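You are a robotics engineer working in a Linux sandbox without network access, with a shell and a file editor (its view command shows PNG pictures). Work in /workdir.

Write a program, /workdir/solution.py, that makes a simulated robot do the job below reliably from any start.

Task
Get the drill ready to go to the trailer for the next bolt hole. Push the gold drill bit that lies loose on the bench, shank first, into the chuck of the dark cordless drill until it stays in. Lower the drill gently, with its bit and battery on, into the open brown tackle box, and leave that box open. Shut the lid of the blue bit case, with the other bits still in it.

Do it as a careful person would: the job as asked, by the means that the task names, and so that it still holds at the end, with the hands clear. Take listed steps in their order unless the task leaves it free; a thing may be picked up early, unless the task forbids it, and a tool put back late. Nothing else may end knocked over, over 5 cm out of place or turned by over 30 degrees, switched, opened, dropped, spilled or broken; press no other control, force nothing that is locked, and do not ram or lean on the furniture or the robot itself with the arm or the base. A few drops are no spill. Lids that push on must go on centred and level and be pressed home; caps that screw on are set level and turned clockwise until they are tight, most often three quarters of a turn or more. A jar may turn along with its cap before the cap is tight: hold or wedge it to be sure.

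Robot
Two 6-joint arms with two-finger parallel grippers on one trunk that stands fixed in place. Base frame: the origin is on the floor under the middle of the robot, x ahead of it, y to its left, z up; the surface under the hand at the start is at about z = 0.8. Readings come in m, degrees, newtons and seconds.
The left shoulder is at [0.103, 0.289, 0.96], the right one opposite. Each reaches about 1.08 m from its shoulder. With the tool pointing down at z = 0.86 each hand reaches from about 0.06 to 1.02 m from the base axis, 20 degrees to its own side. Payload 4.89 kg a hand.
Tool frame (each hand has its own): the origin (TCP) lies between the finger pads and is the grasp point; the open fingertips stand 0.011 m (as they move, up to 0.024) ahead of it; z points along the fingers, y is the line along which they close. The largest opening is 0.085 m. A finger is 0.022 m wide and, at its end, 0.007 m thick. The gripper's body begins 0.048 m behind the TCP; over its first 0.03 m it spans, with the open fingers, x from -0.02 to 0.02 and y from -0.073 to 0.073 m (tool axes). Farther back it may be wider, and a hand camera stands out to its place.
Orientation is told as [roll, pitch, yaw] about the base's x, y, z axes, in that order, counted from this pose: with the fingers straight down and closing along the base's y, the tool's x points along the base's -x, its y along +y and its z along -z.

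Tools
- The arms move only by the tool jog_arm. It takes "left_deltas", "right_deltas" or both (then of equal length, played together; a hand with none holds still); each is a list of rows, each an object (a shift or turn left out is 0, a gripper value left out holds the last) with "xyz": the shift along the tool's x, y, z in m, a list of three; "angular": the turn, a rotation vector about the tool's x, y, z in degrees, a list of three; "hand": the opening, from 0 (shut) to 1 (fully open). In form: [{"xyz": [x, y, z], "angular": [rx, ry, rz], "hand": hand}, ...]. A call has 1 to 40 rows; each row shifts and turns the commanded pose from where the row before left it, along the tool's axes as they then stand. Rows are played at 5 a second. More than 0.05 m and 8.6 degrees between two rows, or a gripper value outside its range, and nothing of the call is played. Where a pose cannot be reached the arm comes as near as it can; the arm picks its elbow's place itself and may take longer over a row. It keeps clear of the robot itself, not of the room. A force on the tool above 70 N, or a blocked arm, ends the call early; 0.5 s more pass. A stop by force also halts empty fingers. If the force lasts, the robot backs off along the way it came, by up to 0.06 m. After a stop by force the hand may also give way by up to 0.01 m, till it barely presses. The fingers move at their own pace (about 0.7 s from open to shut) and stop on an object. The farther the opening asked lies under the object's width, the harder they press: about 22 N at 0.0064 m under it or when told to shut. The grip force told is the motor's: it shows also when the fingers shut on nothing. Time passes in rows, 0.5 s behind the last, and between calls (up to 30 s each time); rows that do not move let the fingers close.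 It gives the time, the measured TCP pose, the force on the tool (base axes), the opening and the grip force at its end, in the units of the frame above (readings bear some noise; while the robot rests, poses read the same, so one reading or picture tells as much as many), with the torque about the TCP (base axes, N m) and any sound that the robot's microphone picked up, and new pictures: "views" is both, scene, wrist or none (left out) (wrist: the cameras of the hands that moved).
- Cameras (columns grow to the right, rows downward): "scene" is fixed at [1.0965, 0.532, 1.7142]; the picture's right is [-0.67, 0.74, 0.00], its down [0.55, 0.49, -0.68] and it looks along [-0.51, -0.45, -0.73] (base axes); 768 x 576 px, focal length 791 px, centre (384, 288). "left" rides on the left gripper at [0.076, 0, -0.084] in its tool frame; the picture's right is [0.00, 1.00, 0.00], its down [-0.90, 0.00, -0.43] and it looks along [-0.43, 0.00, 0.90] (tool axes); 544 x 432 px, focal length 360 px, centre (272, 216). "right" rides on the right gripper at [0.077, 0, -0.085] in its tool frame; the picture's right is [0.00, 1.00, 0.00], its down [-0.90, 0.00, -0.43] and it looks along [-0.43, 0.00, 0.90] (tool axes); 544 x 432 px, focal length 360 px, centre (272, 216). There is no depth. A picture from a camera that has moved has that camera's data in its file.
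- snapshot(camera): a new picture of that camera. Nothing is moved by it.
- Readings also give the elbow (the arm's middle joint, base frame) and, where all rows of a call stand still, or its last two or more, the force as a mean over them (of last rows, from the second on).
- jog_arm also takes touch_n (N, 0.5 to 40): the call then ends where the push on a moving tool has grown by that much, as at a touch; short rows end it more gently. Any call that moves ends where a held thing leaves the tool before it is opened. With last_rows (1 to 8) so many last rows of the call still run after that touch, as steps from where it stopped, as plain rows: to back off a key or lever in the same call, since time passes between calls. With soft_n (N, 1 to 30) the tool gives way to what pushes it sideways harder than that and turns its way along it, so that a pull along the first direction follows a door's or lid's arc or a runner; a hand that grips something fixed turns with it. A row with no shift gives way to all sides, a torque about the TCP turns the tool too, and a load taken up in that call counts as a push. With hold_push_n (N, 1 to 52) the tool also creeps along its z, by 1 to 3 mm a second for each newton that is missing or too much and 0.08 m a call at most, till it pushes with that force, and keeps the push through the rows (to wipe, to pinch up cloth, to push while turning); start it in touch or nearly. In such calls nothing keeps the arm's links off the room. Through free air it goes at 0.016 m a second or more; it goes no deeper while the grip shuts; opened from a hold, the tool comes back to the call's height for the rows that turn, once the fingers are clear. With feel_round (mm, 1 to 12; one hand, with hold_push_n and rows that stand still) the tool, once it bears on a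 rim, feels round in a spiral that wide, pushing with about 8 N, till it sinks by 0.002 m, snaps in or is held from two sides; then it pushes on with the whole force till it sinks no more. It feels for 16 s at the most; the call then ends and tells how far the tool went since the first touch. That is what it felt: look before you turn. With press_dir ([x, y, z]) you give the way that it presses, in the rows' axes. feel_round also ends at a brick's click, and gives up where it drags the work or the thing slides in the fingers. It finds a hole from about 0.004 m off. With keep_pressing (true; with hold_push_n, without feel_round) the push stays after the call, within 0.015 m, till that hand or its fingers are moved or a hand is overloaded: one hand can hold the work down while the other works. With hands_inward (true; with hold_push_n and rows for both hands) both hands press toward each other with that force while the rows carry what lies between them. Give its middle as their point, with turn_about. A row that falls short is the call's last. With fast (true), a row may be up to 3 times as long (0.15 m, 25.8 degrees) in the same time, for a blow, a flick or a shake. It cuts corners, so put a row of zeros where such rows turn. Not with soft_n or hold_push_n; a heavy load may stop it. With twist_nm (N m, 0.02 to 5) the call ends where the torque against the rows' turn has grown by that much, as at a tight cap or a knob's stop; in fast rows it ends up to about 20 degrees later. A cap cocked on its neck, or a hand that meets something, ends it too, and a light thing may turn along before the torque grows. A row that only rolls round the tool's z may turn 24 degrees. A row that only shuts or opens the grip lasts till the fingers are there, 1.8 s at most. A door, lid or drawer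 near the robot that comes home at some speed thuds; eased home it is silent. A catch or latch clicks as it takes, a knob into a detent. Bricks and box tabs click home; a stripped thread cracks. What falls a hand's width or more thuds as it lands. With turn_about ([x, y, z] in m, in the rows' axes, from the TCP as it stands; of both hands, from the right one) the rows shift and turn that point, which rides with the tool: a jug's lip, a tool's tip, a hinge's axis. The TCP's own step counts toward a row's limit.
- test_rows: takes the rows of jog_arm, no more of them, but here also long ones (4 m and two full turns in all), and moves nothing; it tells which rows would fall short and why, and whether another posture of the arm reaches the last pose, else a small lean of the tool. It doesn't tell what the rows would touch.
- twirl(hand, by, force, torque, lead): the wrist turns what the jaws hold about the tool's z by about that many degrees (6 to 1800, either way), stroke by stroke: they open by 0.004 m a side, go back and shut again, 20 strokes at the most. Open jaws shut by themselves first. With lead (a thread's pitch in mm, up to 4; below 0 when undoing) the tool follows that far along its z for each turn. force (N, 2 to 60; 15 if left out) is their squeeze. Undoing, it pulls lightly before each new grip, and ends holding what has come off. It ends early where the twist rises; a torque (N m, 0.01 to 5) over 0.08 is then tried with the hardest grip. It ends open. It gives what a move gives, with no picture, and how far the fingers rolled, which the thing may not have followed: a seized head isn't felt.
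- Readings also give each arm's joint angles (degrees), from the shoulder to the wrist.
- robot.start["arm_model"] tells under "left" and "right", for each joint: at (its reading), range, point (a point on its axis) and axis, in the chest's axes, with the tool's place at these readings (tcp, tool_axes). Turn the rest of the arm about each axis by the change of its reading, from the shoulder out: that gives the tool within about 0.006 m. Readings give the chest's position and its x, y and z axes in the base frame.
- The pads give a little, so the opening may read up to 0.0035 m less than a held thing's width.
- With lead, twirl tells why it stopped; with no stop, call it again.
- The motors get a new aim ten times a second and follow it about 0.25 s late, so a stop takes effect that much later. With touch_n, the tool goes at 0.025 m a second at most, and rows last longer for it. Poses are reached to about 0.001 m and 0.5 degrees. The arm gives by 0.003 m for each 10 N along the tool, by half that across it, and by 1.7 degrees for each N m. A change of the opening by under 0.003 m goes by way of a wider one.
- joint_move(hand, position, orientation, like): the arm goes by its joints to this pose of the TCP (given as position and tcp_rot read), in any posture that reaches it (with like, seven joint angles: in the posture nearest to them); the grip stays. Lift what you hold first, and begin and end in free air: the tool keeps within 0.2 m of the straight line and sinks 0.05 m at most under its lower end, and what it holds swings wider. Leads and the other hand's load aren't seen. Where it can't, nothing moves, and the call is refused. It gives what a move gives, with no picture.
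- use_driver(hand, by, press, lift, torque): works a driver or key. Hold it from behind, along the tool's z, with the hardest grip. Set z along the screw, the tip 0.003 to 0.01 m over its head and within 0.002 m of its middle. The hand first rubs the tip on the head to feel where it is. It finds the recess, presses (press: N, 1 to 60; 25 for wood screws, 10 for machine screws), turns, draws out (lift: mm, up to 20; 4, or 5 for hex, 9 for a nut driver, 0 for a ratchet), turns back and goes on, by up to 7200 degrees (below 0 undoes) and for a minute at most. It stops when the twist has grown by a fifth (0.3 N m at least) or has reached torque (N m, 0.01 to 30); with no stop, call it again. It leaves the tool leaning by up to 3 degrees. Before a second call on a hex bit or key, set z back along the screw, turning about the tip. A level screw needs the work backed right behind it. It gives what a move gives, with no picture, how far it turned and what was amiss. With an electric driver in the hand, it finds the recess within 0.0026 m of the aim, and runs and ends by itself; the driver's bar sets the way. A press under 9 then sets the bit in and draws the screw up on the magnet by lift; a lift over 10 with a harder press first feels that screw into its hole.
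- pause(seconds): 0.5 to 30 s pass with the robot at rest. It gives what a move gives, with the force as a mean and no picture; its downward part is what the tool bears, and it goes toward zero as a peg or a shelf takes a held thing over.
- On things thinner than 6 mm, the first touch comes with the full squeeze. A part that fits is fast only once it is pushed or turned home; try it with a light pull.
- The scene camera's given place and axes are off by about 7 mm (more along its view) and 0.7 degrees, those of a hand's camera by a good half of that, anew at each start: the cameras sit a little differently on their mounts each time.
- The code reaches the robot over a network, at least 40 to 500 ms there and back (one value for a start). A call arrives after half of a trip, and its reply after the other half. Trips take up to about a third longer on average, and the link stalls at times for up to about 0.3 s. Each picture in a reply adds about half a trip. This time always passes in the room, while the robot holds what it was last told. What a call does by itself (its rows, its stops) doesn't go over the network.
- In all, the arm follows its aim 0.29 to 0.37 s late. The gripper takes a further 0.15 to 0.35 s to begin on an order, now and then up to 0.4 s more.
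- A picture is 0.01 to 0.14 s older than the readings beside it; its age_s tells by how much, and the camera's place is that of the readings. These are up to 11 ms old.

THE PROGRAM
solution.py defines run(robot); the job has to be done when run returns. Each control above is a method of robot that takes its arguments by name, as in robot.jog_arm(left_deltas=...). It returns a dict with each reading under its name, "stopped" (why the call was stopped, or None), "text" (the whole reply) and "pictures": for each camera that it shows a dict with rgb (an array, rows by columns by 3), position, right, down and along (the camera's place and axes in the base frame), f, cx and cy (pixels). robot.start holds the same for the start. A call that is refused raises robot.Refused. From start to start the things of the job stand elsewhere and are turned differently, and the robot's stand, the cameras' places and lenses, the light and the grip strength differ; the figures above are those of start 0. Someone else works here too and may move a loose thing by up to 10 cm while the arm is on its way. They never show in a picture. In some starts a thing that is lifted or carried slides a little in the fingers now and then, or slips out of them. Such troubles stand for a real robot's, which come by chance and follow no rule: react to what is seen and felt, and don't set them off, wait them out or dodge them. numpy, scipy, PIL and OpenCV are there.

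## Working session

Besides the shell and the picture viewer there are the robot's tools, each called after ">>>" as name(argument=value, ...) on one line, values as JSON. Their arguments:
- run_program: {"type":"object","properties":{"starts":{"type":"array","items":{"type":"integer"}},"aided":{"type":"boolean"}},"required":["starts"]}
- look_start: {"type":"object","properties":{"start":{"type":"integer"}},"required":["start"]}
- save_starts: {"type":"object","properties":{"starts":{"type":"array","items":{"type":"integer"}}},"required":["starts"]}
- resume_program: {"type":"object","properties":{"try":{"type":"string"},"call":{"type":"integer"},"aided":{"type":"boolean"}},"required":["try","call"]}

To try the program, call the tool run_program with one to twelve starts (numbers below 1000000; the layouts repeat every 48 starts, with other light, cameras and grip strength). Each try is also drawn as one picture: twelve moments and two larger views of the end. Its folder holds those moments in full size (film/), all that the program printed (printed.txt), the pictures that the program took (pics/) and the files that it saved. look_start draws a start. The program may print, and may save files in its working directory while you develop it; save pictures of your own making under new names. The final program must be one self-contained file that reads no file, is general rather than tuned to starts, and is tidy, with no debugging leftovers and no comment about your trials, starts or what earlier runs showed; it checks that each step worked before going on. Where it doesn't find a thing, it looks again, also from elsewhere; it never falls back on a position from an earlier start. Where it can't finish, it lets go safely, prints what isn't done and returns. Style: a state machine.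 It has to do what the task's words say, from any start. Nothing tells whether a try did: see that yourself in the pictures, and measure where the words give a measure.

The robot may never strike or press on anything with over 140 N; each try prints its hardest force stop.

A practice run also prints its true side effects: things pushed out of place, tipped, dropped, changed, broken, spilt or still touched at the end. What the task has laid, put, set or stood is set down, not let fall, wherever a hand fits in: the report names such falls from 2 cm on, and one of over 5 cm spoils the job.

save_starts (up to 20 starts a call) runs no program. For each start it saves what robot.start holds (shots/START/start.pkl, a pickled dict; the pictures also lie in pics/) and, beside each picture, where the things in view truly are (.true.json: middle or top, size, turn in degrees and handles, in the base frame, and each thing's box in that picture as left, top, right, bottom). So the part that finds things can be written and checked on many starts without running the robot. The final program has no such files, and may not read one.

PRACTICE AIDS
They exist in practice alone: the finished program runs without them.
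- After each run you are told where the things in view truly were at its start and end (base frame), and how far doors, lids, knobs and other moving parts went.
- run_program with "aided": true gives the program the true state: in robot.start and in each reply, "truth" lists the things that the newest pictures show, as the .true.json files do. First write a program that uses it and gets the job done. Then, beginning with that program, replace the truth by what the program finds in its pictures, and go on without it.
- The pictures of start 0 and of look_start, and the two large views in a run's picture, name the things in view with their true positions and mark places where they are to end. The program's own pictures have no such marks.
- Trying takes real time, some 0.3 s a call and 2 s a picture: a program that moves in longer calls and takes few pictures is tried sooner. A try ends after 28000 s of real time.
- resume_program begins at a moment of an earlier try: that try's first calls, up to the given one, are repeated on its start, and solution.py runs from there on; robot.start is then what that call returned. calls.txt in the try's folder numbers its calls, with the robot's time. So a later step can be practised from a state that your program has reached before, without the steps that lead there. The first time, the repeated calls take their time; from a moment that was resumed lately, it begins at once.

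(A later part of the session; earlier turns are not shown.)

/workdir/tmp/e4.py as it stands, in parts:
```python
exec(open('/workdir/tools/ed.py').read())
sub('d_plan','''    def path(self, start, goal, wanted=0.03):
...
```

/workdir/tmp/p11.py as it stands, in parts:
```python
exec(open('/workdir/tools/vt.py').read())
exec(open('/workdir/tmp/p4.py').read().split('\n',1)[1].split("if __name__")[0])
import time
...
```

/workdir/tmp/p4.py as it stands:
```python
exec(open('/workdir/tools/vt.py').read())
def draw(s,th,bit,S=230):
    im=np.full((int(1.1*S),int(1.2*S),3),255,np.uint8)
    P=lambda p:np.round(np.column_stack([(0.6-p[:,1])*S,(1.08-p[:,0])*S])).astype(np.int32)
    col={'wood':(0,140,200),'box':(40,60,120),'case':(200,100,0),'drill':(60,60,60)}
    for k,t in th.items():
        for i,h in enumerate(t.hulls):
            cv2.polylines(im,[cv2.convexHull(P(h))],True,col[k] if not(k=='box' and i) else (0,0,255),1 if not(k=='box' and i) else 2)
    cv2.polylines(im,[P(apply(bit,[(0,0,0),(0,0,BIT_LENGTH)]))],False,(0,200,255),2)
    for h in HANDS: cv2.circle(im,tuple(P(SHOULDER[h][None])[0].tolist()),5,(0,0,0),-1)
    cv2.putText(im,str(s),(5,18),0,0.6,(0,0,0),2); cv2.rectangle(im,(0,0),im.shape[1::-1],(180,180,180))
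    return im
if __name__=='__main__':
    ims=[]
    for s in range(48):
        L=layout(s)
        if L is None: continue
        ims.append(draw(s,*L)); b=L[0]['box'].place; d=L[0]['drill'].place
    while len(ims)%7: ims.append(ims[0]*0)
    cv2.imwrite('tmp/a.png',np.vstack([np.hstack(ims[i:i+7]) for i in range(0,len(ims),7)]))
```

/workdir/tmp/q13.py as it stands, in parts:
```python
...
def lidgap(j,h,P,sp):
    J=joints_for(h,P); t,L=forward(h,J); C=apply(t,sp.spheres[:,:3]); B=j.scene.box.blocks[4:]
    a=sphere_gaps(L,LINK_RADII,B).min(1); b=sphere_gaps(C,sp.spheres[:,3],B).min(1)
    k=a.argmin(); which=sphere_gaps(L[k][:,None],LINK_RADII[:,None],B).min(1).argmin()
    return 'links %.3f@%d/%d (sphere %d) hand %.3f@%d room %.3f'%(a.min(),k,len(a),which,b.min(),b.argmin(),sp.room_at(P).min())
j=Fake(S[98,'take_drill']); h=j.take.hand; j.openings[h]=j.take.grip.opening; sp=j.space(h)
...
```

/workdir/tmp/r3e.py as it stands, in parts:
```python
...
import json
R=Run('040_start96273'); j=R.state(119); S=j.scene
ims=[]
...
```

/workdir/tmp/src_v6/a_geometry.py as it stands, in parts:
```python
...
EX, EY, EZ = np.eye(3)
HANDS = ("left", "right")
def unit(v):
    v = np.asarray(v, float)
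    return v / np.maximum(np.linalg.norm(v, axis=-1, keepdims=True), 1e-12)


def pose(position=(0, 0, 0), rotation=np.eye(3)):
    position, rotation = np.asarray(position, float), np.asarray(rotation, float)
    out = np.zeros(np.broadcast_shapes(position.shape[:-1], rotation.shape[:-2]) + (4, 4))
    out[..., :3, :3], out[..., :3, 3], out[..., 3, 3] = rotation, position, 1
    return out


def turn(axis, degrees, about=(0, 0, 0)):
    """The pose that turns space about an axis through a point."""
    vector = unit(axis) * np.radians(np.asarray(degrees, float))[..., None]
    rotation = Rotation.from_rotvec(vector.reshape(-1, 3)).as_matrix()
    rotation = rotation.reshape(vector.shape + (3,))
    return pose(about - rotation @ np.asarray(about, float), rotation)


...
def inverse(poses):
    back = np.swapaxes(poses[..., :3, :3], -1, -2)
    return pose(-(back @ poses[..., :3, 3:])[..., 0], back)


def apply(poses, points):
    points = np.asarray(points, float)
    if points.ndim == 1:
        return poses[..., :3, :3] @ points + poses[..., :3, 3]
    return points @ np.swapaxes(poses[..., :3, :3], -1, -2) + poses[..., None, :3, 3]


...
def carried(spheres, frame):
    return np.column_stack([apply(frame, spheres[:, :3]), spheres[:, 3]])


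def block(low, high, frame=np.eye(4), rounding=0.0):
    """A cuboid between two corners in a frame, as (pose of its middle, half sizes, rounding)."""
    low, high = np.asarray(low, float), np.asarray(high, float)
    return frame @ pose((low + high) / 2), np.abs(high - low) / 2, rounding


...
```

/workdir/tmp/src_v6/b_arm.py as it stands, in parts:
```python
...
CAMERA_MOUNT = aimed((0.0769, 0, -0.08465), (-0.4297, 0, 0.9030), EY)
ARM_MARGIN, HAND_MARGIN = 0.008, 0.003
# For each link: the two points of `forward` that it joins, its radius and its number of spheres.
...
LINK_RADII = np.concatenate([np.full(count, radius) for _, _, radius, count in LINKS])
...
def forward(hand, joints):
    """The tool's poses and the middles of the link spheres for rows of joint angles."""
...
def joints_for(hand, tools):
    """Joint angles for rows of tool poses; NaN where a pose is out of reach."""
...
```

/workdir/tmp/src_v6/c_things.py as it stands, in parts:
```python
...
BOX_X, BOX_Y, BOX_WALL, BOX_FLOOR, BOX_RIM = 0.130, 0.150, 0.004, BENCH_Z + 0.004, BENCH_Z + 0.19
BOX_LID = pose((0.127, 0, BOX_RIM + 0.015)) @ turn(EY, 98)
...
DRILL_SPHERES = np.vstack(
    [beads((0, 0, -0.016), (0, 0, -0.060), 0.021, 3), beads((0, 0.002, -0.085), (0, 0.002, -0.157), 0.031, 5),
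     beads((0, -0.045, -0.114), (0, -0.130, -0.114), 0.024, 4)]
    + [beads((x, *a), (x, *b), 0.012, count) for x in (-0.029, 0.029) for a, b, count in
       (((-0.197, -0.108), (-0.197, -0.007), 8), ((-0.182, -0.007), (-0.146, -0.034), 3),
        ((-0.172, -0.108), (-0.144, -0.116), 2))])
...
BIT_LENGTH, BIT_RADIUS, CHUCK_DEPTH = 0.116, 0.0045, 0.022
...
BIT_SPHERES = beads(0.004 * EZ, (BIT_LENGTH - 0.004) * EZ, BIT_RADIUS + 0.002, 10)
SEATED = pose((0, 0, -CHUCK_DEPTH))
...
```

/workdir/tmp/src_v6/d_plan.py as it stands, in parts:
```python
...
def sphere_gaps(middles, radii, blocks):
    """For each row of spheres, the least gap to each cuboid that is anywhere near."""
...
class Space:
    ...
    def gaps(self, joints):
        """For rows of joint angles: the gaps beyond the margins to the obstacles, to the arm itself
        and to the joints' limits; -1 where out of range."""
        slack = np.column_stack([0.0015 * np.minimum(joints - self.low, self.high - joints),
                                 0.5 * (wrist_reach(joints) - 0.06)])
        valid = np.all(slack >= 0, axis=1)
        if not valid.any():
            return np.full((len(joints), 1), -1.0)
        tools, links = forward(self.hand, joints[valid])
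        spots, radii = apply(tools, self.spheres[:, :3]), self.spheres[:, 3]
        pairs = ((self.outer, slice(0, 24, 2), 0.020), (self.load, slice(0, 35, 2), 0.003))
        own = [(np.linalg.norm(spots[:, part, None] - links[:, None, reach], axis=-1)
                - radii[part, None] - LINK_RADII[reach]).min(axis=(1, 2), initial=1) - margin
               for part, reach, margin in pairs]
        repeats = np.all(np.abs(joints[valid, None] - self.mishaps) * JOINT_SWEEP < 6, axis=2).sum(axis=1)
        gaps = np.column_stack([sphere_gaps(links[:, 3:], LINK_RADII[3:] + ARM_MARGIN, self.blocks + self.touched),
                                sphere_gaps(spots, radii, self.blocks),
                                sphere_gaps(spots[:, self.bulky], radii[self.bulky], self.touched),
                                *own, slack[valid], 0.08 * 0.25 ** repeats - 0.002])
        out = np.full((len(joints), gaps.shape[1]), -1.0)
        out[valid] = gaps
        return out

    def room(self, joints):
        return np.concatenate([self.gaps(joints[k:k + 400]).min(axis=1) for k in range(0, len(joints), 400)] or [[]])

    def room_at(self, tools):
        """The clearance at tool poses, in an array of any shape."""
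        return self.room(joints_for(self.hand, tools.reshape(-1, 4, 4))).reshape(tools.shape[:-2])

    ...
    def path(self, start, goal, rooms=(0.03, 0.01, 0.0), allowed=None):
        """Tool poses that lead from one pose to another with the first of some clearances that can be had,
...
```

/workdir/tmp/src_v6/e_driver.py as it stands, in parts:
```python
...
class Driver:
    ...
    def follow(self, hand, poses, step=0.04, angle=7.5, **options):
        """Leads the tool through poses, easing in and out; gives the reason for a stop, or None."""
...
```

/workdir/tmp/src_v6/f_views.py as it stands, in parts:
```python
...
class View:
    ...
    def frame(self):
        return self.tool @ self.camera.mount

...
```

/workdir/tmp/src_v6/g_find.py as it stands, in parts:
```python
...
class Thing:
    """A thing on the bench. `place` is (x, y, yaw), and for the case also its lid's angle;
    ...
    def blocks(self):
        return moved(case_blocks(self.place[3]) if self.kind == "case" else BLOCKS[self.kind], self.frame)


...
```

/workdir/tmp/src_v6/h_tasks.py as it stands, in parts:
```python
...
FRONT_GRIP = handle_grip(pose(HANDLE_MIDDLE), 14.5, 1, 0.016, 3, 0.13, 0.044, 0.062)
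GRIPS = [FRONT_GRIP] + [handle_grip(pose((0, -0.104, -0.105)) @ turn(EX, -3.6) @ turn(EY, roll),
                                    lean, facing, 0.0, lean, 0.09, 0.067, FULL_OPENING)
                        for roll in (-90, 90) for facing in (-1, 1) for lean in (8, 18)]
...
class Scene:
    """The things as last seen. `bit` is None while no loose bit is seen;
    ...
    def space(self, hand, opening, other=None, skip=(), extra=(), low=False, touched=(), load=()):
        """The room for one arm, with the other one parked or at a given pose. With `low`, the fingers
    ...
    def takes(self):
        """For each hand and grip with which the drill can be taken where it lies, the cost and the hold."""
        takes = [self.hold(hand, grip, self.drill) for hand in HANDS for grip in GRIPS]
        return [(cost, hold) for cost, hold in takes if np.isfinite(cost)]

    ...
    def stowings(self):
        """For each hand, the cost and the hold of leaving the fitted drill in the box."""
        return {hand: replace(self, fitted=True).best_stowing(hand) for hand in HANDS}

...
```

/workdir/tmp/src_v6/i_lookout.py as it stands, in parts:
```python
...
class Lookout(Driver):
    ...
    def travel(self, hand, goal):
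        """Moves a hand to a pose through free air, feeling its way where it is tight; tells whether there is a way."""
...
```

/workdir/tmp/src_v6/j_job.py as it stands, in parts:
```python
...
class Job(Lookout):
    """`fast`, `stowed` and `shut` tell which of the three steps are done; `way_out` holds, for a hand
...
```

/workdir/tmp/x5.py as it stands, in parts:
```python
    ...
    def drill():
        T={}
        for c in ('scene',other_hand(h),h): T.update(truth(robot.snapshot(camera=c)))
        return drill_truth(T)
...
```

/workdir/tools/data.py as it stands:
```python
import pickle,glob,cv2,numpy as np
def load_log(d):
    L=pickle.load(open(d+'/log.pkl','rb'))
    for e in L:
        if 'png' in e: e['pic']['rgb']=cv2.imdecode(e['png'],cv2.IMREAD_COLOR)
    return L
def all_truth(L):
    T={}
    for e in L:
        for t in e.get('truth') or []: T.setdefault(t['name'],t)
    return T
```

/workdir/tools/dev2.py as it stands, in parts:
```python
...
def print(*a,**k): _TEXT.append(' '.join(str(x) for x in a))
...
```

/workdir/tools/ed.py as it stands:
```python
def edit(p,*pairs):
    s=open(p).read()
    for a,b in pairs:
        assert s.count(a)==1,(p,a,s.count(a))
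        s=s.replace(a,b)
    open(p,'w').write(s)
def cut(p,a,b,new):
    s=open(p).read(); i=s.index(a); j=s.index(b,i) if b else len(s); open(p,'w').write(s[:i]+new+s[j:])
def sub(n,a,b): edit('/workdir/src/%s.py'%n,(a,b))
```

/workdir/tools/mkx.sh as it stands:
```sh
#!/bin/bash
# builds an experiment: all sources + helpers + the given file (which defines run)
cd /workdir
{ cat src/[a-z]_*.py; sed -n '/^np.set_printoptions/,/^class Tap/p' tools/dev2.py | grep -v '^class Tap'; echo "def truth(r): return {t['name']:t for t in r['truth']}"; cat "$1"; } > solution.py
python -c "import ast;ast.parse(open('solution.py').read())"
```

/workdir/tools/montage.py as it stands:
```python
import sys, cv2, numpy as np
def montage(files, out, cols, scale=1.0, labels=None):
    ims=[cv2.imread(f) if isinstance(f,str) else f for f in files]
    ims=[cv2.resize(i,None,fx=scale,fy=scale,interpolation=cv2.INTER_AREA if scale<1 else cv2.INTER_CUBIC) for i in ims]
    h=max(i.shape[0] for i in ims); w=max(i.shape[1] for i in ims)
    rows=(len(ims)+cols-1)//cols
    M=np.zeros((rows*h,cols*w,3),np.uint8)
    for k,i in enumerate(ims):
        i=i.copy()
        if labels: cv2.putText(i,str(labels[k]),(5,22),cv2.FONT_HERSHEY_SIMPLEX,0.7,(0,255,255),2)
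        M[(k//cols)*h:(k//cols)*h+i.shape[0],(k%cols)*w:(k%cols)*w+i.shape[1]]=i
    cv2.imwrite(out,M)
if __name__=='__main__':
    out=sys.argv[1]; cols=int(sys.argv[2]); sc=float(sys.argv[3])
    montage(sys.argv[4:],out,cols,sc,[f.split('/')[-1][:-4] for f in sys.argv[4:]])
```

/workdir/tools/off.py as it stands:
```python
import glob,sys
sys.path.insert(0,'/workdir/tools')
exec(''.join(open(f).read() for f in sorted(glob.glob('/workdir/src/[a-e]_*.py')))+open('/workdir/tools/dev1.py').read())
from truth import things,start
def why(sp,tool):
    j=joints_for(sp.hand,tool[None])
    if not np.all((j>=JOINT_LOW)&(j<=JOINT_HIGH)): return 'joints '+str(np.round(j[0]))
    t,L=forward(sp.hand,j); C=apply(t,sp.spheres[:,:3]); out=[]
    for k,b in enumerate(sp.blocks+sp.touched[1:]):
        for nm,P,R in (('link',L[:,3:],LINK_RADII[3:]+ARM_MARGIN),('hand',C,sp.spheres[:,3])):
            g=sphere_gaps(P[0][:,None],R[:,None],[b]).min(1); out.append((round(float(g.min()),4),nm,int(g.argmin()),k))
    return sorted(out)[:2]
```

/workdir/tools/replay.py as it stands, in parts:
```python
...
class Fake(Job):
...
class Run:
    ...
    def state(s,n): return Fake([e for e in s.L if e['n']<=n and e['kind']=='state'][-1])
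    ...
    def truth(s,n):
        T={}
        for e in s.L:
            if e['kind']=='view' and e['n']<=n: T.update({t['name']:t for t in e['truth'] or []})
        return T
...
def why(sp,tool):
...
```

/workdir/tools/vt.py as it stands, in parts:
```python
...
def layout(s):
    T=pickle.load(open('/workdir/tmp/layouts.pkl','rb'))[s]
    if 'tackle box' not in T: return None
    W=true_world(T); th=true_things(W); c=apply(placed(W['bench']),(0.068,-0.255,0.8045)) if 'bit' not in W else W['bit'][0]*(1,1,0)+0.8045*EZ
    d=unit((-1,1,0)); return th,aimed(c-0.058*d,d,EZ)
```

View /workdir/tmp/r3e.png

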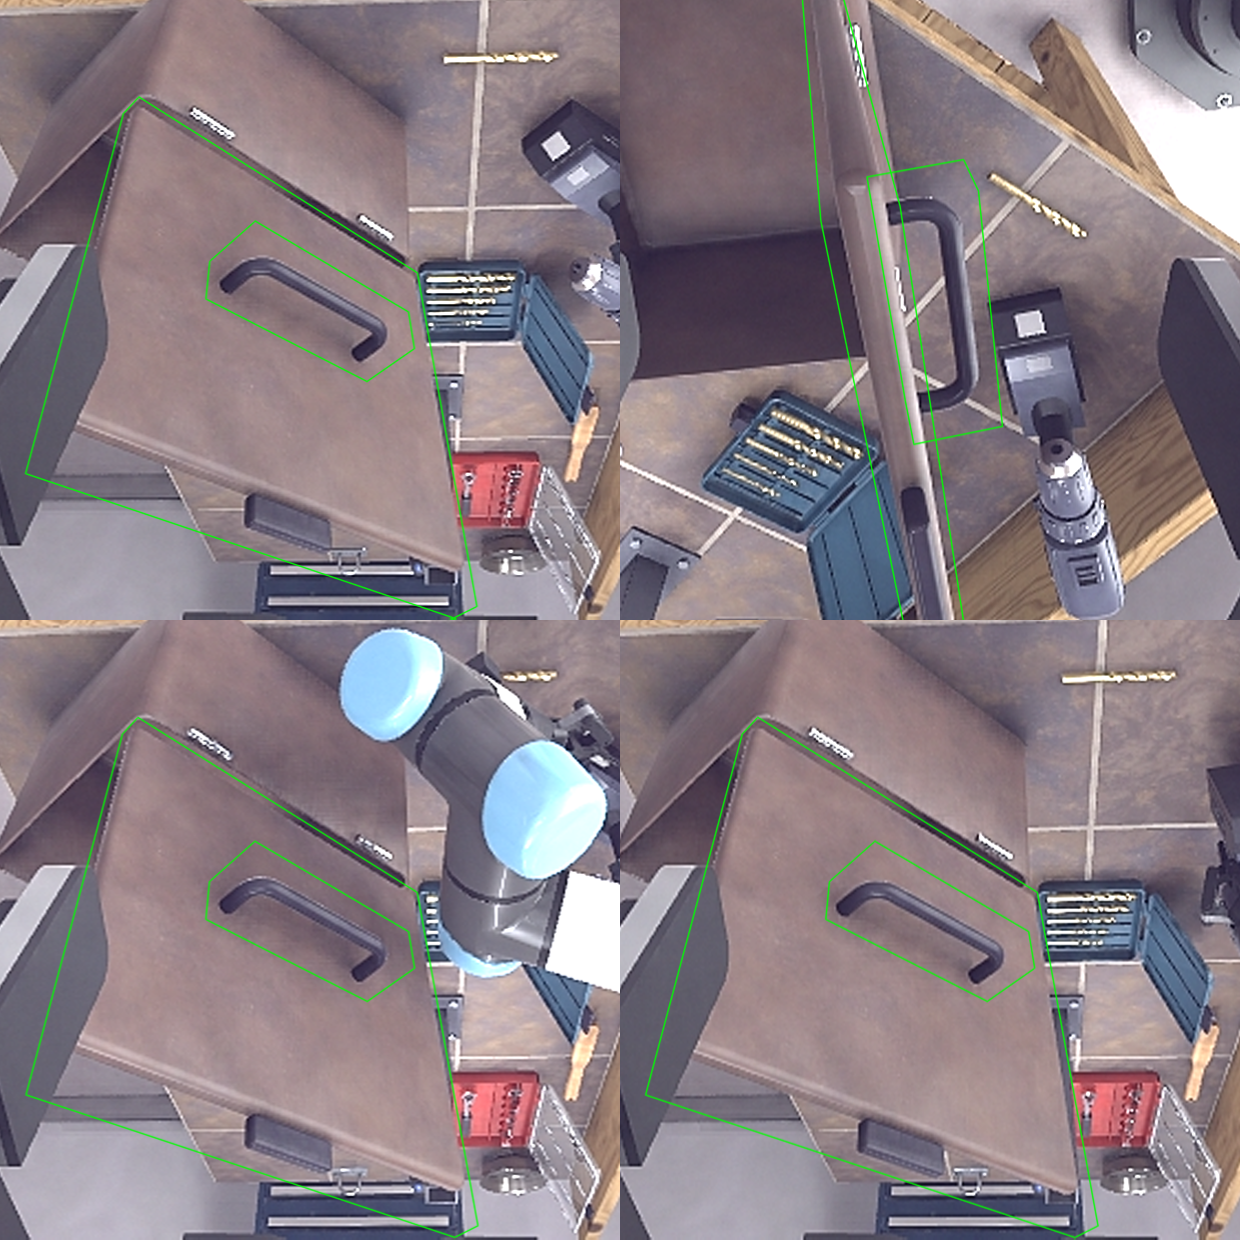

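```bash
cd /workdir && cat > tmp/r3f.py <<'E'
exec(open('/workdir/tools/replay.py').read())
box=Thing('box',(0.761,-0.234,178.0))
W=np.array([[-37.3,49.6,68,48.6,44,165],[-36,42,68,45,52,165],[-25,30,68,33,70,165]],float)
for a,b in zip(W,W[1:]):
    for q in np.linspace(a,b,9):
        t,L=forward('left',q[None]); out=[]
        for k in (1,4,5):
            g=sphere_gaps(L[0][:,None],LINK_RADII[:,None],[box.blocks[k]]).min(1); out.append('%d:%.0f@%d'%(k,g.min()*1000,g.argmin()))
        print(q.round(0),out, apply(inverse(box.frame@BOX_LID),L[0][[26,32,36]]).round(3).tolist())
E
python tmp/r3f.py
```

```text
[-37.  50.  68.  49.  44. 165.] ['1:45@36', '4:41@28', '5:58@32'] [[-0.054, -0.254, 0.033], [-0.08, -0.135, 0.121], [0.026, -0.092, 0.099]]
[-37.  49.  68.  48.  45. 165.] ['1:44@36', '4:41@28', '5:56@32'] [[-0.065, -0.256, 0.032], [-0.091, -0.137, 0.119], [0.015, -0.094, 0.096]]
[-37.  48.  68.  48.  46. 165.] ['1:43@36', '4:42@29', '5:53@31'] [[-0.076, -0.259, 0.031], [-0.102, -0.14, 0.118], [0.003, -0.096, 0.094]]
[-37.  47.  68.  47.  47. 165.] ['1:42@36', '4:42@29', '5:51@33'] [[-0.087, -0.261, 0.03], [-0.113, -0.142, 0.117], [-0.008, -0.098, 0.091]]
[-37.  46.  68.  47.  48. 165.] ['1:41@36', '4:42@29', '5:49@33'] [[-0.098, -0.264, 0.029], [-0.124, -0.145, 0.116], [-0.019, -0.101, 0.089]]
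[-36.  45.  68.  46.  49. 165.] ['1:43@36', '4:41@36', '5:47@33'] [[-0.109, -0.267, 0.028], [-0.135, -0.148, 0.115], [-0.031, -0.103, 0.087]]
[-36.  44.  68.  46.  50. 165.] ['1:46@36', '4:39@36', '5:44@36'] [[-0.12, -0.27, 0.028], [-0.146, -0.151, 0.114], [-0.042, -0.106, 0.085]]
[-36.  43.  68.  45.  51. 165.] ['1:50@36', '4:38@36', '5:36@36'] [[-0.131, -0.273, 0.027], [-0.157, -0.154, 0.114], [-0.054, -0.108, 0.084]]
[-36.  42.  68.  45.  52. 165.] ['1:56@35', '4:36@36', '5:28@36'] [[-0.142, -0.277, 0.027], [-0.168, -0.157, 0.113], [-0.065, -0.111, 0.082]]
[-36.  42.  68.  45.  52. 165.] ['1:56@35', '4:36@36', '5:28@36'] [[-0.142, -0.277, 0.027], [-0.168, -0.157, 0.113], [-0.065, -0.111, 0.082]]
[-35.  40.  68.  44.  54. 165.] ['1:59@35', '4:25@36', '5:25@36'] [[-0.158, -0.293, 0.021], [-0.184, -0.17, 0.104], [-0.081, -0.126, 0.071]]
[-33.  39.  68.  42.  56. 165.] ['1:66@35', '4:15@36', '5:31@36'] [[-0.175, -0.309, 0.015], [-0.199, -0.185, 0.095], [-0.096, -0.142, 0.061]]
[-32.  38.  68.  40.  59. 165.] ['1:77@35', '4:6@36', '5:44@36'] [[-0.191, -0.325, 0.011], [-0.215, -0.199, 0.088], [-0.112, -0.158, 0.051]]
[-30.  36.  68.  39.  61. 165.] ['1:92@36', '4:4@36', '5:60@36'] [[-0.207, -0.342, 0.007], [-0.231, -0.214, 0.081], [-0.128, -0.174, 0.043]]
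[-29.  34.  68.  38.  63. 165.] ['1:109@36', '4:9@36', '5:77@36'] [[-0.223, -0.358, 0.004], [-0.247, -0.229, 0.075], [-0.144, -0.191, 0.035]]
[-28.  33.  68.  36.  66. 165.] ['1:128@36', '4:21@36', '5:1000@0'] [[-0.239, -0.375, 0.002], [-0.262, -0.243, 0.069], [-0.159, -0.208, 0.028]]
[-26.  32.  68.  34.  68. 165.] ['1:148@36', '4:35@36', '5:1000@0'] [[-0.255, -0.392, 0.0], [-0.278, -0.258, 0.065], [-0.175, -0.225, 0.023]]
[-25.  30.  68.  33.  70. 165.] ['1:168@36', '4:51@36', '5:1000@0'] [[-0.271, -0.408, -0.0], [-0.294, -0.274, 0.061], [-0.19, -0.242, 0.018]]
```

```bash
cd /workdir && cat > tmp/r3g.py <<'E'
exec(open('/workdir/tools/replay.py').read())
R=Run('040_start96273'); S=R.state(33).scene
print({k:(tuple(np.round(getattr(S,k).place,4).tolist()),getattr(S,k).rest) for k in ('wood','box','case','drill')})
S=replace(S,box=Thing('box',(0.761,-0.234,178.0)))
rng=np.random.default_rng(0); lid=S.box.frame@BOX_LID
for hand in ('left',):
    sp=S.space(hand,0.085); q=rng.uniform([-60,-10,30,-60,60,-150],[0,60,130,160,140,150],(400000,6)); t,L=forward(hand,q)
    P=apply(inverse(lid),L); h=P[:,:,2]-LINK_RADII; face=(P[:,:,0]>-0.25)&(P[:,:,0]<-0.19)&(abs(P[:,:,1])<0.13)
    for k in (26,31,32,35,36,39):
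        ok=np.nonzero(face[:,k]&(abs(h[:,k]-0.045)<0.01))[0]
        ok=ok[sp.room(q[ok])>0.018]
        if not len(ok): print(k,'none'); continue
        d=unit(L[ok,k]-L[ok,k+(1 if k in(26,32,36) else -1)])@-lid[:3,2]
        for want in (1.0,0.7):
            i=ok[np.abs(d-want).argmin()]; print('(%d,%s),'%(k,q[i].round(1).tolist()),'#',round(float(d[np.abs(d-want).argmin()]),2))
E
python tmp/r3g.py
```

```text
{'wood': ((0.2739, 0.0509, 44.9856), 0), 'box': ((0.7594, -0.2356, 177.954), 0), 'case': ((0.7592, 0.2572, -44.38, 112.218), 0), 'drill': ((0.6389, -0.0795, 116.7253), 1)}
(26,[-54.4, 58.4, 30.9, 92.3, 78.0, 104.6]), # 0.78
(26,[-49.1, 47.6, 51.5, 106.6, 85.0, 112.8]), # 0.73
31 none
32 none
(35,[-41.2, 34.9, 71.6, 115.3, 128.5, 99.9]), # 0.78
(35,[-37.5, 28.1, 72.2, 79.0, 87.5, -84.5]), # 0.7
(36,[-37.9, 37.2, 53.8, 15.1, 121.7, 141.6]), # 1.0
(36,[-37.7, 32.2, 62.5, 44.0, 88.3, 49.8]), # 0.69
(39,[-39.2, 31.1, 65.1, 77.6, 61.6, 149.7]), # -0.05
(39,[-39.2, 31.1, 65.1, 77.6, 61.6, 149.7]), # -0.05
```

```bash
cd /workdir && cat > tmp/x8.py <<'E'
def run(robot):
    j=Job(robot); h='left'
    j.scene=Scene(wood=Thing('wood',(0.2739,0.0509,44.9856)),box=Thing('box',(0.761,-0.234,178.0)),case=Thing('case',(0.7592,0.2572,-44.38,112.218)),drill=Thing('drill',(0.6389,-0.0795,116.7253),1))
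    def angle():
        return truth(robot.snapshot(camera='right')).get('tackle box lid',{}).get('now')
    def model_gap(a):
        lid=j.scene.box.frame@pose((0.127,0,BOX_RIM+0.015))@turn(EY,a)
        L=forward(h,joints_for(h,j.tool(h)[None]))[1][0]
        g=sphere_gaps(L[:,None],LINK_RADII[:,None],[block((-0.26,-0.147,-0.012),(0,0.147,-0.002),lid)]).min(1)
        return g.min(),g.argmin()
    a=98.0
    for k,q in [(36,[-37.9,37.2,53.8,15.1,121.7,141.6]),(36,[-37.7,32.2,62.5,44.0,88.3,49.8]),(35,[-37.5,28.1,72.2,79.0,87.5,-84.5]),(26,[-49.1,47.6,51.5,106.6,85.0,112.8])]:
        tool=forward(h,np.array([q]))[0][0]; n=-(j.scene.box.frame@BOX_LID)[:3,2]
        if not j.travel(h,tool): print('no way'); continue
        for want in (0.03,0.02,0.012,0.006,0.0,-0.005):
            j.follow(h,[pose((model_gap(a)[0]-want)*n)@j.tool(h)],step=0.003)
            b=angle()
            if b is not None and b<a-0.15: a=b; break
        print(k,'lid',b,'model gap at rest against it %.1f mm, sphere %d'%(model_gap(a)[0]*1000,model_gap(a)[1]))
        j.follow(h,[tool],step=0.01)
E
tools/mkx.sh tmp/x8.py
```

```text
(no output)
```

>>> resume_program(try="040_start96273", call=32, aided=true)

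```text
start 96273: the program ran to its end; ended at 171 s after 53 calls; force stops 0; side effects: none; picture: runs/046_start96273/film.png
truly, at the start (base frame, m): drill chuck middle [0.627, -0.05, 0.828], turned to -2.0 degrees (shut 0.0, open 360.0); black cordless drill middle [0.65, 0.042, 0.832], turned -154.0 degrees; blue bit case lid middle [0.739, 0.282, 0.888], turned to 112.0 degrees (shut 0.0, open 112.0); tackle box lid middle [0.619, -0.228, 1.136], turned to 98.0 degrees (shut 0.0, open 98.0); large drill bit middle [0.505, -0.081, 0.805], turned -135.0 degrees; drill speed switch middle [0.563, -0.001, 0.826], slid to 0.0 (shut 0.0, open 0.01); drill clutch ring middle [0.611, -0.017, 0.828], turned to 0.0 degrees (shut 0.0, open 120.0); drill direction switch middle [0.627, 0.026, 0.835], slid to 0.005 (shut -0.005, open 0.005)
truly, at the end (base frame, m): drill chuck middle [0.627, -0.05, 0.828], turned to -2.0 degrees (shut 0.0, open 360.0); black cordless drill middle [0.65, 0.042, 0.832], turned -154.0 degrees; blue bit case lid middle [0.739, 0.282, 0.888], turned to 112.0 degrees (shut 0.0, open 112.0); tackle box lid middle [0.627, -0.229, 1.136], turned to 95.3 degrees (shut 0.0, open 98.0); large drill bit middle [0.505, -0.081, 0.805], turned -135.0 degrees; brown tackle box middle [0.758, -0.233, 0.895], turned 178.0 degrees; drill clutch ring middle [0.611, -0.017, 0.828], turned to 0.0 degrees (shut 0.0, open 120.0); drill direction switch middle [0.627, 0.026, 0.835], slid to 0.005 (shut -0.005, open 0.005); drill trigger middle [0.653, 0.016, 0.831], slid to -0.0 (shut 0.0, open 0.008); drill battery middle [0.776, 0.054, 0.838], turned -154.0 degrees
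truly, parts that move: drill chuck turns from 0 (shut) to 360 (open) degrees: -2 at the start, -2 to -2 on the way, -2 at the end; blue bit case lid turns from 0 (shut) to 112 (open) degrees: 112 at the start, 112 to 112 on the way, 112 at the end; tackle box lid turns from 0 (shut) to 98 (open) degrees: 98 at the start, 95.3 to 98 on the way, 95.3 at the end; drill speed switch slides from 0 (shut) to 10 (open) mm: 0 at the start, 0 to 0 on the way, 0 at the end; drill clutch ring turns from 0 (shut) to 120 (open) degrees: 0 at the start, 0 to 0 on the way, 0 at the end; drill direction switch slides from -5 (shut) to 5 (open) mm: 5 at the start, 5 to 5 on the way, 5 at the end; drill trigger slides from 0 (shut) to 8 (open) mm: -0 at the start, -0 to -0 on the way, -0 at the end; blue bit case latch slides from 0 (shut) to 22 (open) mm: 0 at the start, 0 to 0 on the way, 0 at the end
36 lid 97.4 model gap at rest against it 1.8 mm, sphere 36
36 lid 96.8 model gap at rest against it 9.0 mm, sphere 36
35 lid 96.0 model gap at rest against it 3.1 mm, sphere 36
26 lid 95.3 model gap at rest against it 11.1 mm, sphere 26
```

```bash
cd /workdir && python - <<'E'
exec(open('/workdir/tools/ed.py').read())
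sub('b_arm','ARM_MARGIN, HAND_MARGIN = 0.008, 0.003','ARM_MARGIN, HAND_MARGIN = 0.014, 0.003')
sub('d_plan','(self.load, slice(0, 35, 2), 0.003))','(self.load, slice(0, 36), 0.030))')
E
cat > tmp/r3h.py <<'E'
exec(open('/workdir/tools/replay.py').read())
q=np.tile([0,20,90,110,90,0.],(72,1)); q[:,5]=np.arange(-180,180,5)
t,L=forward('left',q)
for g in GRIPS[:2]:
    load=carried(np.vstack([DRILL_SPHERES,carried(BIT_SPHERES,SEATED)]),inverse(g.tool))
    D=np.linalg.norm(apply(t,load[:,:3])[:,:,None]-L[:,None,32:36],axis=-1)-load[:,3:]-LINK_RADII[32:36]
    print(D.min(axis=(1,2)).min(),D.min(axis=(1,2)).max())
E
python tmp/r3h.py; (timeout 570 python tmp/p11.py $(seq 0 23) > tmp/p11_b0.txt 2>&1 &  timeout 570 python tmp/p11.py $(seq 24 47) > tmp/p11_b1.txt 2>&1; wait); cat tmp/p11_b0.txt tmp/p11_b1.txt
```

```text
-0.012498841633251025 0.014329343779997096
0.1529785115145999 0.16841196286648302
1 l:bit 13.4 55 STUCK lid [ 0. inf] 6s
2 r:bit 2.2 52 STUCK lid [ 0. inf] 4s
3 l:bit 7.3 79 STUCK lid [ 0. inf] 7s
4 l:bit 6.3 50 STUCK lid [ 0. inf] 8s
5 NO BIT lid [ 0. inf] 3s
6 NO BIT lid [0. 4.] 2s
7 l:bit 17.2 43 STUCK lid [ 0. inf] 6s
8 l:bit 6.0 64 STUCK lid [ 0. inf] 5s
9 NO BIT lid [ 0. inf] 2s
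10 r:bit 3.5 51 STUCK lid [ 0. inf] 5s
11 r:bit 9.0 122 STUCK lid [0.  9.4] 7s
12 NO BIT lid [ 0. inf] 2s
13 l:bit 6.6 52 STUCK lid [0.  3.6] 5s
15 r:bit 7.2 67 STUCK lid [ 0. inf] 6s
16 NO BIT lid [0.  7.3] 2s
18 NO BIT lid [0.  4.2] 3s
19 r:bit 2.7 46 STUCK lid [ 0. inf] 4s
20 r:bit 6.0 38 STUCK lid [ 0. inf] 6s
21 r:bit 3.3 54 STUCK lid [ 0. inf] 5s
22 r:bit 2.8 37 STUCK lid [0.  4.4] 5s
23 r:bit 3.1 50 STUCK lid [ 0. inf] 5s
24 r:bit 3.0 46 STUCK lid [ 0. inf] 4s
25 STUCK lid [0.  3.1] 1s
26 NO BIT lid [ 0. inf] 2s
27 r:bit 8.3 72 STUCK lid [ 0. inf] 6s
28 STUCK lid [ 0. inf] 2s
29 l:bit 7.4 55 STUCK lid [ 0. inf] 7s
30 STUCK lid [ 0. inf] 1s
32 l:bit 15.7 131 STUCK lid [ 0. inf] 9s
33 STUCK lid [ 0. inf] 2s
34 r:bit 1.2 46 STUCK lid [ 0. inf] 4s
35 r:bit 3.4 43 STUCK lid [0.  3.1] 5s
36 NO BIT lid [0.  3.5] 2s
37 r:bit 3.0 46 STUCK lid [ 0. inf] 4s
38 l:bit 6.3 69 STUCK lid [0.  1.7] 6s
39 r:bit 17.5 48 STUCK lid [ 0. inf] 5s
40 r:bit 5.0 50 STUCK lid [0.  3.7] 5s
41 l:bit 5.9 73 STUCK lid [ 0. inf] 6s
42 l:bit 8.5 51 STUCK lid [0.  3.4] 7s
43 l:bit 6.6 54 STUCK lid [ 0. inf] 8s
44 NO BIT lid [0.  4.3] 3s
45 r:bit 2.0 56 STUCK lid [ 0. inf] 6s
46 l:bit 6.4 48 STUCK lid [ 0. inf] 6s
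47 r:bit 1.9 49 STUCK lid [ 0. inf] 5s
```

```bash
cd /workdir && cat > tmp/r3h.py <<'E'
exec(open('/workdir/tools/replay.py').read())
import os
q=np.tile([0,20,90,110,90,0.],(36,1)); q[:,5]=np.arange(-180,180,10)
t,L=forward('left',q); g=FRONT_GRIP
print('tip in tool',apply(inverse(g.tool),np.array([0,0,BIT_LENGTH-CHUCK_DEPTH])),'mouth',apply(inverse(g.tool),np.zeros(3)))
load=carried(np.vstack([DRILL_SPHERES,carried(BIT_SPHERES,SEATED)]),inverse(g.tool))
D=np.linalg.norm(apply(t,load[:,:3])[:,:,None]-L[:,None],axis=-1)-load[:,3:]-LINK_RADII
for k in (32,33,34,35,36,38,40): print(k,(D[:,:,k].min(1)*1000).round(0).astype(int).tolist())
print(q[:,5].astype(int).tolist())
for d in sorted(os.listdir('runs')):
    if d[:3] not in ('032','037','039','040') or not os.path.exists('runs/'+d+'/log.pkl'): continue
    R=Run(d); out=[]
    for e in R.L:
        if e['kind']=='state' and e['name']=='set_drill_down':
            try: j=Fake(e)
            except Exception: continue
            if j.scene.fitted: out+=[(h.hand[0],int(joints_for(h.hand,h.loaded[:1])[0,5])) for h in (j.take,j.leave)]
    print(out,end=' ')
E
python tmp/r3h.py
```

```text
tip in tool [-0.05  0.   -0.21] mouth [-0.08  0.   -0.12]
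32 [20, 21, 25, 31, 38, 47, 56, 65, 73, 82, 90, 97, 104, 110, 114, 118, 118, 119, 121, 119, 118, 118, 114, 110, 104, 97, 90, 82, 73, 65, 56, 47, 38, 31, 25, 21]
33 [-9, -8, -4, 3, 10, 18, 27, 35, 43, 50, 57, 64, 69, 74, 78, 82, 84, 85, 86, 85, 84, 82, 78, 74, 69, 64, 57, 50, 43, 35, 27, 18, 10, 3, -4, -8]
34 [-12, -12, -9, -6, -1, 4, 9, 15, 20, 25, 30, 34, 38, 41, 44, 46, 48, 49, 49, 49, 48, 46, 44, 41, 38, 34, 30, 25, 20, 15, 9, 4, -1, -6, -9, -12]
35 [14, 14, 14, 14, 14, 14, 14, 14, 14, 14, 14, 14, 14, 14, 14, 14, 14, 14, 14, 14, 14, 14, 14, 14, 14, 14, 14, 14, 14, 14, 14, 14, 14, 14, 14, 14]
36 [28, 28, 28, 28, 28, 28, 28, 28, 28, 28, 28, 28, 28, 28, 28, 28, 28, 28, 28, 28, 28, 28, 28, 28, 28, 28, 28, 28, 28, 28, 28, 28, 28, 28, 28, 28]
38 [6, 6, 6, 6, 6, 6, 6, 6, 6, 6, 6, 6, 6, 6, 6, 6, 6, 6, 6, 6, 6, 6, 6, 6, 6, 6, 6, 6, 6, 6, 6, 6, 6, 6, 6, 6]
40 [17, 17, 17, 17, 17, 17, 17, 17, 17, 17, 17, 17, 17, 17, 17, 17, 17, 17, 17, 17, 17, 17, 17, 17, 17, 17, 17, 17, 17, 17, 17, 17, 17, 17, 17, 17]
[-180, -170, -160, -150, -140, -130, -120, -110, -100, -90, -80, -70, -60, -50, -40, -30, -20, -10, 0, 10, 20, 30, 40, 50, 60, 70, 80, 90, 100, 110, 120, 130, 140, 150, 160, 170]
[('r', -42), ('r', 47)] [('r', -78), ('r', -35)] [('r', -77), ('r', -43)] [('r', -78), ('r', 62)] [('r', -79), ('r', 81)] [('r', 112), ('r', -26)] [('r', 117), ('r', -3)] [('r', -57), ('r', -66)] [('r', 96), ('r', 72)] [('r', -24), ('r', -50)] [('r', 96), ('r', 72)] [('r', 8), ('r', 66)] [('r', -87), ('r', 74)] [('r', 14), ('r', 6)] [('r', -78), ('r', 38)] [('l', -111), ('l', -54)] [('r', -78), ('r', -4)] [('l', -108), ('l', 51)] [('r', -82), ('r', -4)] [('r', -78), ('r', -4)] [('r', 33), ('r', -101)] [('r', -76), ('r', -8)] [('r', -3), ('r', 73)] [('r', 62), ('r', -34)] [('r', -89), ('r', 86)] [('r', 3),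 ('r', -43)] [('l', 88), ('l', -69)] [('r', -78), ('r', -100)] [('r', -87), ('r', 74)] [('l', -48), ('l', -51)] [('r', -82), ('r', 90)] [('r', 11), ('r', 67)] [('r', -83), ('r', -31)] [('r', -86), ('r', 58)] [('r', -3), ('r', 73)] [('r', -67), ('r', 75)] [('r', -3), ('r', 73)] [('r', -82), ('r', -31)] [('r', -13), ('r', 66)] [('l', 67), ('l', -53)] [('r', 15), ('r', 53)] [('r', -47), ('r', 67)] [('r', -37), ('r', -2)] [('r', 37), ('r', -38)] [('r', 114), ('r', -9)] [('r', -36), ('r', -23)] 
```

```bash
cd /workdir && python - <<'E'
exec(open('/workdir/tools/ed.py').read())
sub('d_plan','''        pairs = ((self.outer, slice(0, 24, 2), 0.020), (self.load, slice(0, 36), 0.030))
''','''        pairs = ((self.outer, slice(0, 24, 2), 0.020), (self.load, slice(0, 32), 0.030),
                 (self.load, slice(32, 35), 0.012))
''')
E
(timeout 575 python tmp/p11.py $(seq 0 23) > tmp/p11_b0.txt 2>&1 &  timeout 575 python tmp/p11.py $(seq 24 47) > tmp/p11_b1.txt 2>&1; wait); cat tmp/p11_b0.txt tmp/p11_b1.txt
```

```text
1 l:bit 13.4 55 l:BOX[95, 82, 87] lid [ 0. inf] 21s
2 l:rest0[83, 29, 83] r:bit 1.4 37 r:BOX[115, 42, 67] lid [0.  3.1] 21s
3 l:rest0[90, 98, 77] l:bit 6.6 66 r:BOX[143, 123, 67] lid [ 0. inf] 35s
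4 r:rest0[121, 50, 111] r:bit 1.1 53 l:BOX[77, 73, 96] lid [ 0. inf] 23s
5 r:rest0[122, 12, 114] l:bit 6.0 58 r:BOX[127, 93, 67] lid [0. 4.] 29s
6 l:rest0[98, 18, 85] l:bit 6.5 61 r:BOX[141, 81, 64] lid [0. 4.] 25s
7 r:rest0[91, 17, 98] l:bit 6.5 47 r:BOX[109, 69, 67] lid [0.  2.1] 25s
8 l:bit 6.0 64 r:BOX[105, 53, 75] lid [0.  3.1] 7s
9 r:rest0[118, 24, 120] r:bit 1.8 54 r:BOX[124, 99, 78] lid [ 0. inf] 25s
10 r:bit 3.5 51 r:BOX[90, 44, 77] lid [0.  3.1] 7s
11 l:rest0[77, 64, 83] r:bit 2.4 60 r:BOX[129, 95, 66] lid [0.  9.4] 24s
12 r:rest0[105, 13, 112] r:bit 1.7 58 r:BOX[117, 122, 81] lid [ 0. inf] 25s
13 l:bit 6.6 52 STUCK lid [0.  3.6] 7s
15 r:bit 7.2 67 r:BOX[122, 77, 61] lid [0. 4.] 8s
16 r:rest0[90, 19, 94] r:bit 2.2 53 r:BOX[105, 47, 71] lid [0.  1.3] 20s
18 l:rest0[94, 30, 88] r:bit 1.8 54 r:BOX[117, 111, 60] lid [0.  1.3] 19s
19 r:rest0[116, 53, 115] r:bit 2.2 39 r:BOX[121, 82, 69] lid [0.  3.3] 20s
20 r:bit 6.0 38 r:BOX[104, 56, 82] lid [ 0. inf] 9s
21 r:bit 3.3 54 r:BOX[80, 38, 79] lid [0.  3.1] 6s
22 l:rest0[85, 34, 92] r:bit 2.7 52 r:BOX[109, 50, 70] lid [0. 1.] 21s
23 r:bit 3.1 50 r:BOX[85, 39, 91] lid [ 0. inf] 11s
24 l:rest0[71, 44, 86] r:bit 2.6 47 r:BOX[112, 46, 79] lid [ 0. inf] 22s
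25 STUCK lid [0.  3.1] 1s
26 l:rest0[82, 15, 87] l:bit 8.0 58 r:BOX[134, 92, 72] lid [ 0. inf] 26s
27 l:rest0[70, 22, 73] r:bit 1.9 45 r:BOX[132, 66, 70] lid [ 0. inf] 28s
28 l:rest3[81, 58, 104] r:rest0[157, 74, 128] r:bit 1.9 45 r:BOX[131, 72, 68] lid [ 0. inf] 35s
29 l:bit 7.4 55 r:BOX[108, 101, 84] lid [ 0. inf] 10s
30 l:rest3[79, 66, 105] r:rest0[78, 45, 97] r:bit 1.8 53 r:BOX[109, 54, 91] lid [ 0. inf] 33s
32 l:rest0[74, 41, 83] l:bit 6.5 66 l:BOX[93, 78, 92] lid [ 0. inf] 22s
33 STUCK lid [ 0. inf] 2s
34 l:rest0[82, 21, 87] r:bit 1.8 36 r:BOX[107, 47, 71] lid [0.  1.3] 22s
35 r:bit 3.4 43 l:BOX[82, 77, 97] lid [0.  3.1] 7s
36 r:rest0[96, 13, 103] r:bit 1.7 50 r:BOX[113, 52, 64] lid [0.  3.1] 22s
37 r:rest0[87, 45, 98] r:bit 2.0 43 r:BOX[109, 43, 75] lid [0. 1.] 19s
38 l:bit 6.3 69 r:BOX[75, 44, 64] lid [0. 1.] 5s
39 l:rest0[91, 18, 85] r:bit 1.7 39 r:BOX[113, 60, 63] lid [0.  3.1] 18s
40 r:bit 5.0 50 r:BOX[84, 77, 78] lid [0.  1.3] 6s
41 l:bit 5.9 73 r:BOX[103, 35, 84] lid [ 0. inf] 8s
42 l:bit 8.5 51 l:BOX[107, 80, 96] lid [0.  3.4] 9s
43 l:bit 6.6 54 r:BOX[123, 102, 84] lid [ 0. inf] 10s
44 l:rest0[106, 13, 92] r:bit 3.6 42 r:BOX[119, 100, 75] lid [0. 1.] 22s
45 r:bit 2.0 56 l:BOX[80, 95, 96] lid [ 0. inf] 6s
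46 l:bit 6.4 48 r:BOX[98, 55, 77] lid [0. 4.] 9s
47 r:bit 1.9 49 r:BOX[126, 135, 89] lid [0. 4.] 10s
```

```bash
cd /workdir && cat > tmp/p12.py <<'E'
exec(open('/workdir/tools/replay.py').read())
exec(open('/workdir/tools/vt.py').read())
exec(open('/workdir/tmp/p4.py').read().split('\n',1)[1].split("if __name__")[0])
for s in [int(a) for a in sys.argv[1:]]:
    th,bit=layout(s); c=apply(bit,0.058*EZ); S=Scene(bit=Thing('bit',(c[0],c[1],135.)),**th)
    print('==',s,'rest',S.drill.rest,np.round(S.drill.place,3),'box',np.round(S.box.place,3))
    for m in (0.008,0.014):
        ARM_MARGIN=m
        print(m,'stow',{h:round(float(v[0]),1) for h,v in S.stowings().items()},'takes',[(round(float(c),1),h.hand[0],[g is h.grip for g in GRIPS].index(True)) for c,h in S.takes()])
    for hand in HANDS:
        for k,g in enumerate(GRIPS):
            if (S.drill.rest==0)!=(k==0): continue
            sp=S.space(hand,g.opening,skip=['drill'],low=True); w=why(sp,S.drill.frame@g.tool)
            print('  ',hand,k,w,'room %.3f'%sp.room_at(S.drill.frame@g.tool))
E
cat tmp/p4.py; cat tools/vt.py | head -40; python tmp/p12.py 13 25 33
```

```text
exec(open('/workdir/tools/vt.py').read())
def draw(s,th,bit,S=230):
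    im=np.full((int(1.1*S),int(1.2*S),3),255,np.uint8)
    P=lambda p:np.round(np.column_stack([(0.6-p[:,1])*S,(1.08-p[:,0])*S])).astype(np.int32)
    col={'wood':(0,140,200),'box':(40,60,120),'case':(200,100,0),'drill':(60,60,60)}
    for k,t in th.items():
        for i,h in enumerate(t.hulls):
            cv2.polylines(im,[cv2.convexHull(P(h))],True,col[k] if not(k=='box' and i) else (0,0,255),1 if not(k=='box' and i) else 2)
    cv2.polylines(im,[P(apply(bit,[(0,0,0),(0,0,BIT_LENGTH)]))],False,(0,200,255),2)
    for h in HANDS: cv2.circle(im,tuple(P(SHOULDER[h][None])[0].tolist()),5,(0,0,0),-1)
    cv2.putText(im,str(s),(5,18),0,0.6,(0,0,0),2); cv2.rectangle(im,(0,0),im.shape[1::-1],(180,180,180))
    return im
if __name__=='__main__':
    ims=[]
    for s in range(48):
        L=layout(s)
        if L is None: continue
        ims.append(draw(s,*L)); b=L[0]['box'].place; d=L[0]['drill'].place
    while len(ims)%7: ims.append(ims[0]*0)
    cv2.imwrite('tmp/a.png',np.vstack([np.hstack(ims[i:i+7]) for i in range(0,len(ims),7)]))
exec(open('/workdir/tools/off.py').read())
from data import *
from montage import montage
np.set_printoptions(precision=2,suppress=True,linewidth=160)
def true_world(T):
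    W={}
    B=T.get('tackle box')
    if B: W['box']=placed([*B['top'][:2],B['yaw']])
    L=T['blue bit case lid']; W['case']=placed([*L['pivot'][:2],np.degrees(np.arctan2(L['axis'][0],-L['axis'][1]))]); W['lid']=L['now']
    W['bench']=np.array([L['pivot'][0]-0.7262+0.241,L['pivot'][1]-0.2922+0.087,45])
    c=T['drill chuck']; a=unit(c['axis']); m=np.array(c['pivot']); D=T['black cordless drill']
    if a[2]>0.5: W['drill']=placed([m[0],m[1],np.degrees(np.arctan2(a[0],-a[1]))])@DRILL_RESTS[0]
    else:
        y=m-np.array(D['centre']); y=unit(y-a*(y@a)); side=np.sign(np.cross(y,a)[2]); R=DRILL_RESTS[1 if side>0 else 2]; W['drill']=placed([m[0],m[1],np.degrees(np.arctan2(a[1],a[0])-np.arctan2(R[1,2],R[0,2]))])@R
    if 'large drill bit' in T: b=T['large drill bit']; W['bit']=(np.array(b['centre']),b['yaw'])
    return W
exec(''.join(open(f).read() for f in sorted(glob.glob('/workdir/src/[f-h]_*.py'))))
def views_of(L):
    cams={h:Camera() for h in HANDS}; V=[]
    for e in L:
        c=e['camera']
        if c=='scene': continue
        o=HANDS[c=='left']; v=View(cams[c],e['pic'],e['opening'][c],arm_hulls(o,e['tools'][o],e['opening'][o])); v.hand=c; v.e=e; V.append(v)
    return V,cams
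def true_things(W):
    yaw=lambda F:np.degrees(np.arctan2(F[1,0],F[0,0])); P=lambda F:(F[0,3],F[1,3],yaw(F))
    r=0 if W['drill'][2,2]>0.5 else 1 if W['drill'][2,0]>0 else 2
    T={'wood':Thing('wood',tuple(W['bench'])),'case':Thing('case',P(W['case'])+(W['lid'],)),'drill':Thing('drill',P(W['drill']@inverse(DRILL_RESTS[r])),r)}
    if 'box' in W: T['box']=Thing('box',P(W['box']))
    return T
def bare_of(v,T):
    cover=v.mask([h for t in T.values() for h in t.hulls]+[corners(T['wood'].blocks[2])])|v.hidden
    return v.mask([apply(T['wood'].frame,BENCH_TOP)])&(1-cv2.dilate(cover,np.ones((9,9),np.uint8)))
def calibrated(d,bench=True):
    L=load_log(d); W=true_world(all_truth(L)); V,cams=views_of(L); C=Calibration(cams.values())
    for v in V[:2]: C.add_fingers(v)
    C.solve()
    for h in HANDS: cams[h].cast=colour_cast([v for v in V if v.hand==h][:4])
    if bench:
        for v in V[:8]: C.add_bench(v,bare_of(v,true_things(W)))
== 13 rest 0 [  0.8    0.09 -46.27] box [  0.88  -0.17 152.  ]
0.008 stow {'left': inf, 'right': 7.6} takes [(3.8, 'l', 0)]
0.014 stow {'left': inf, 'right': 8.4} takes []Traceback (most recent call last):
  File "/workdir/tmp/p12.py", line 13, in <module>
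    sp=S.space(hand,g.opening,skip=['drill'],low=True); w=why(sp,S.drill.frame@g.tool)
                                                          ~~~^^^^^^^^^^^^^^^^^^^^^^^^^
  File "<string>", line 7, in why
TypeError: '>=' not supported between instances of 'float' and 'dict'
```

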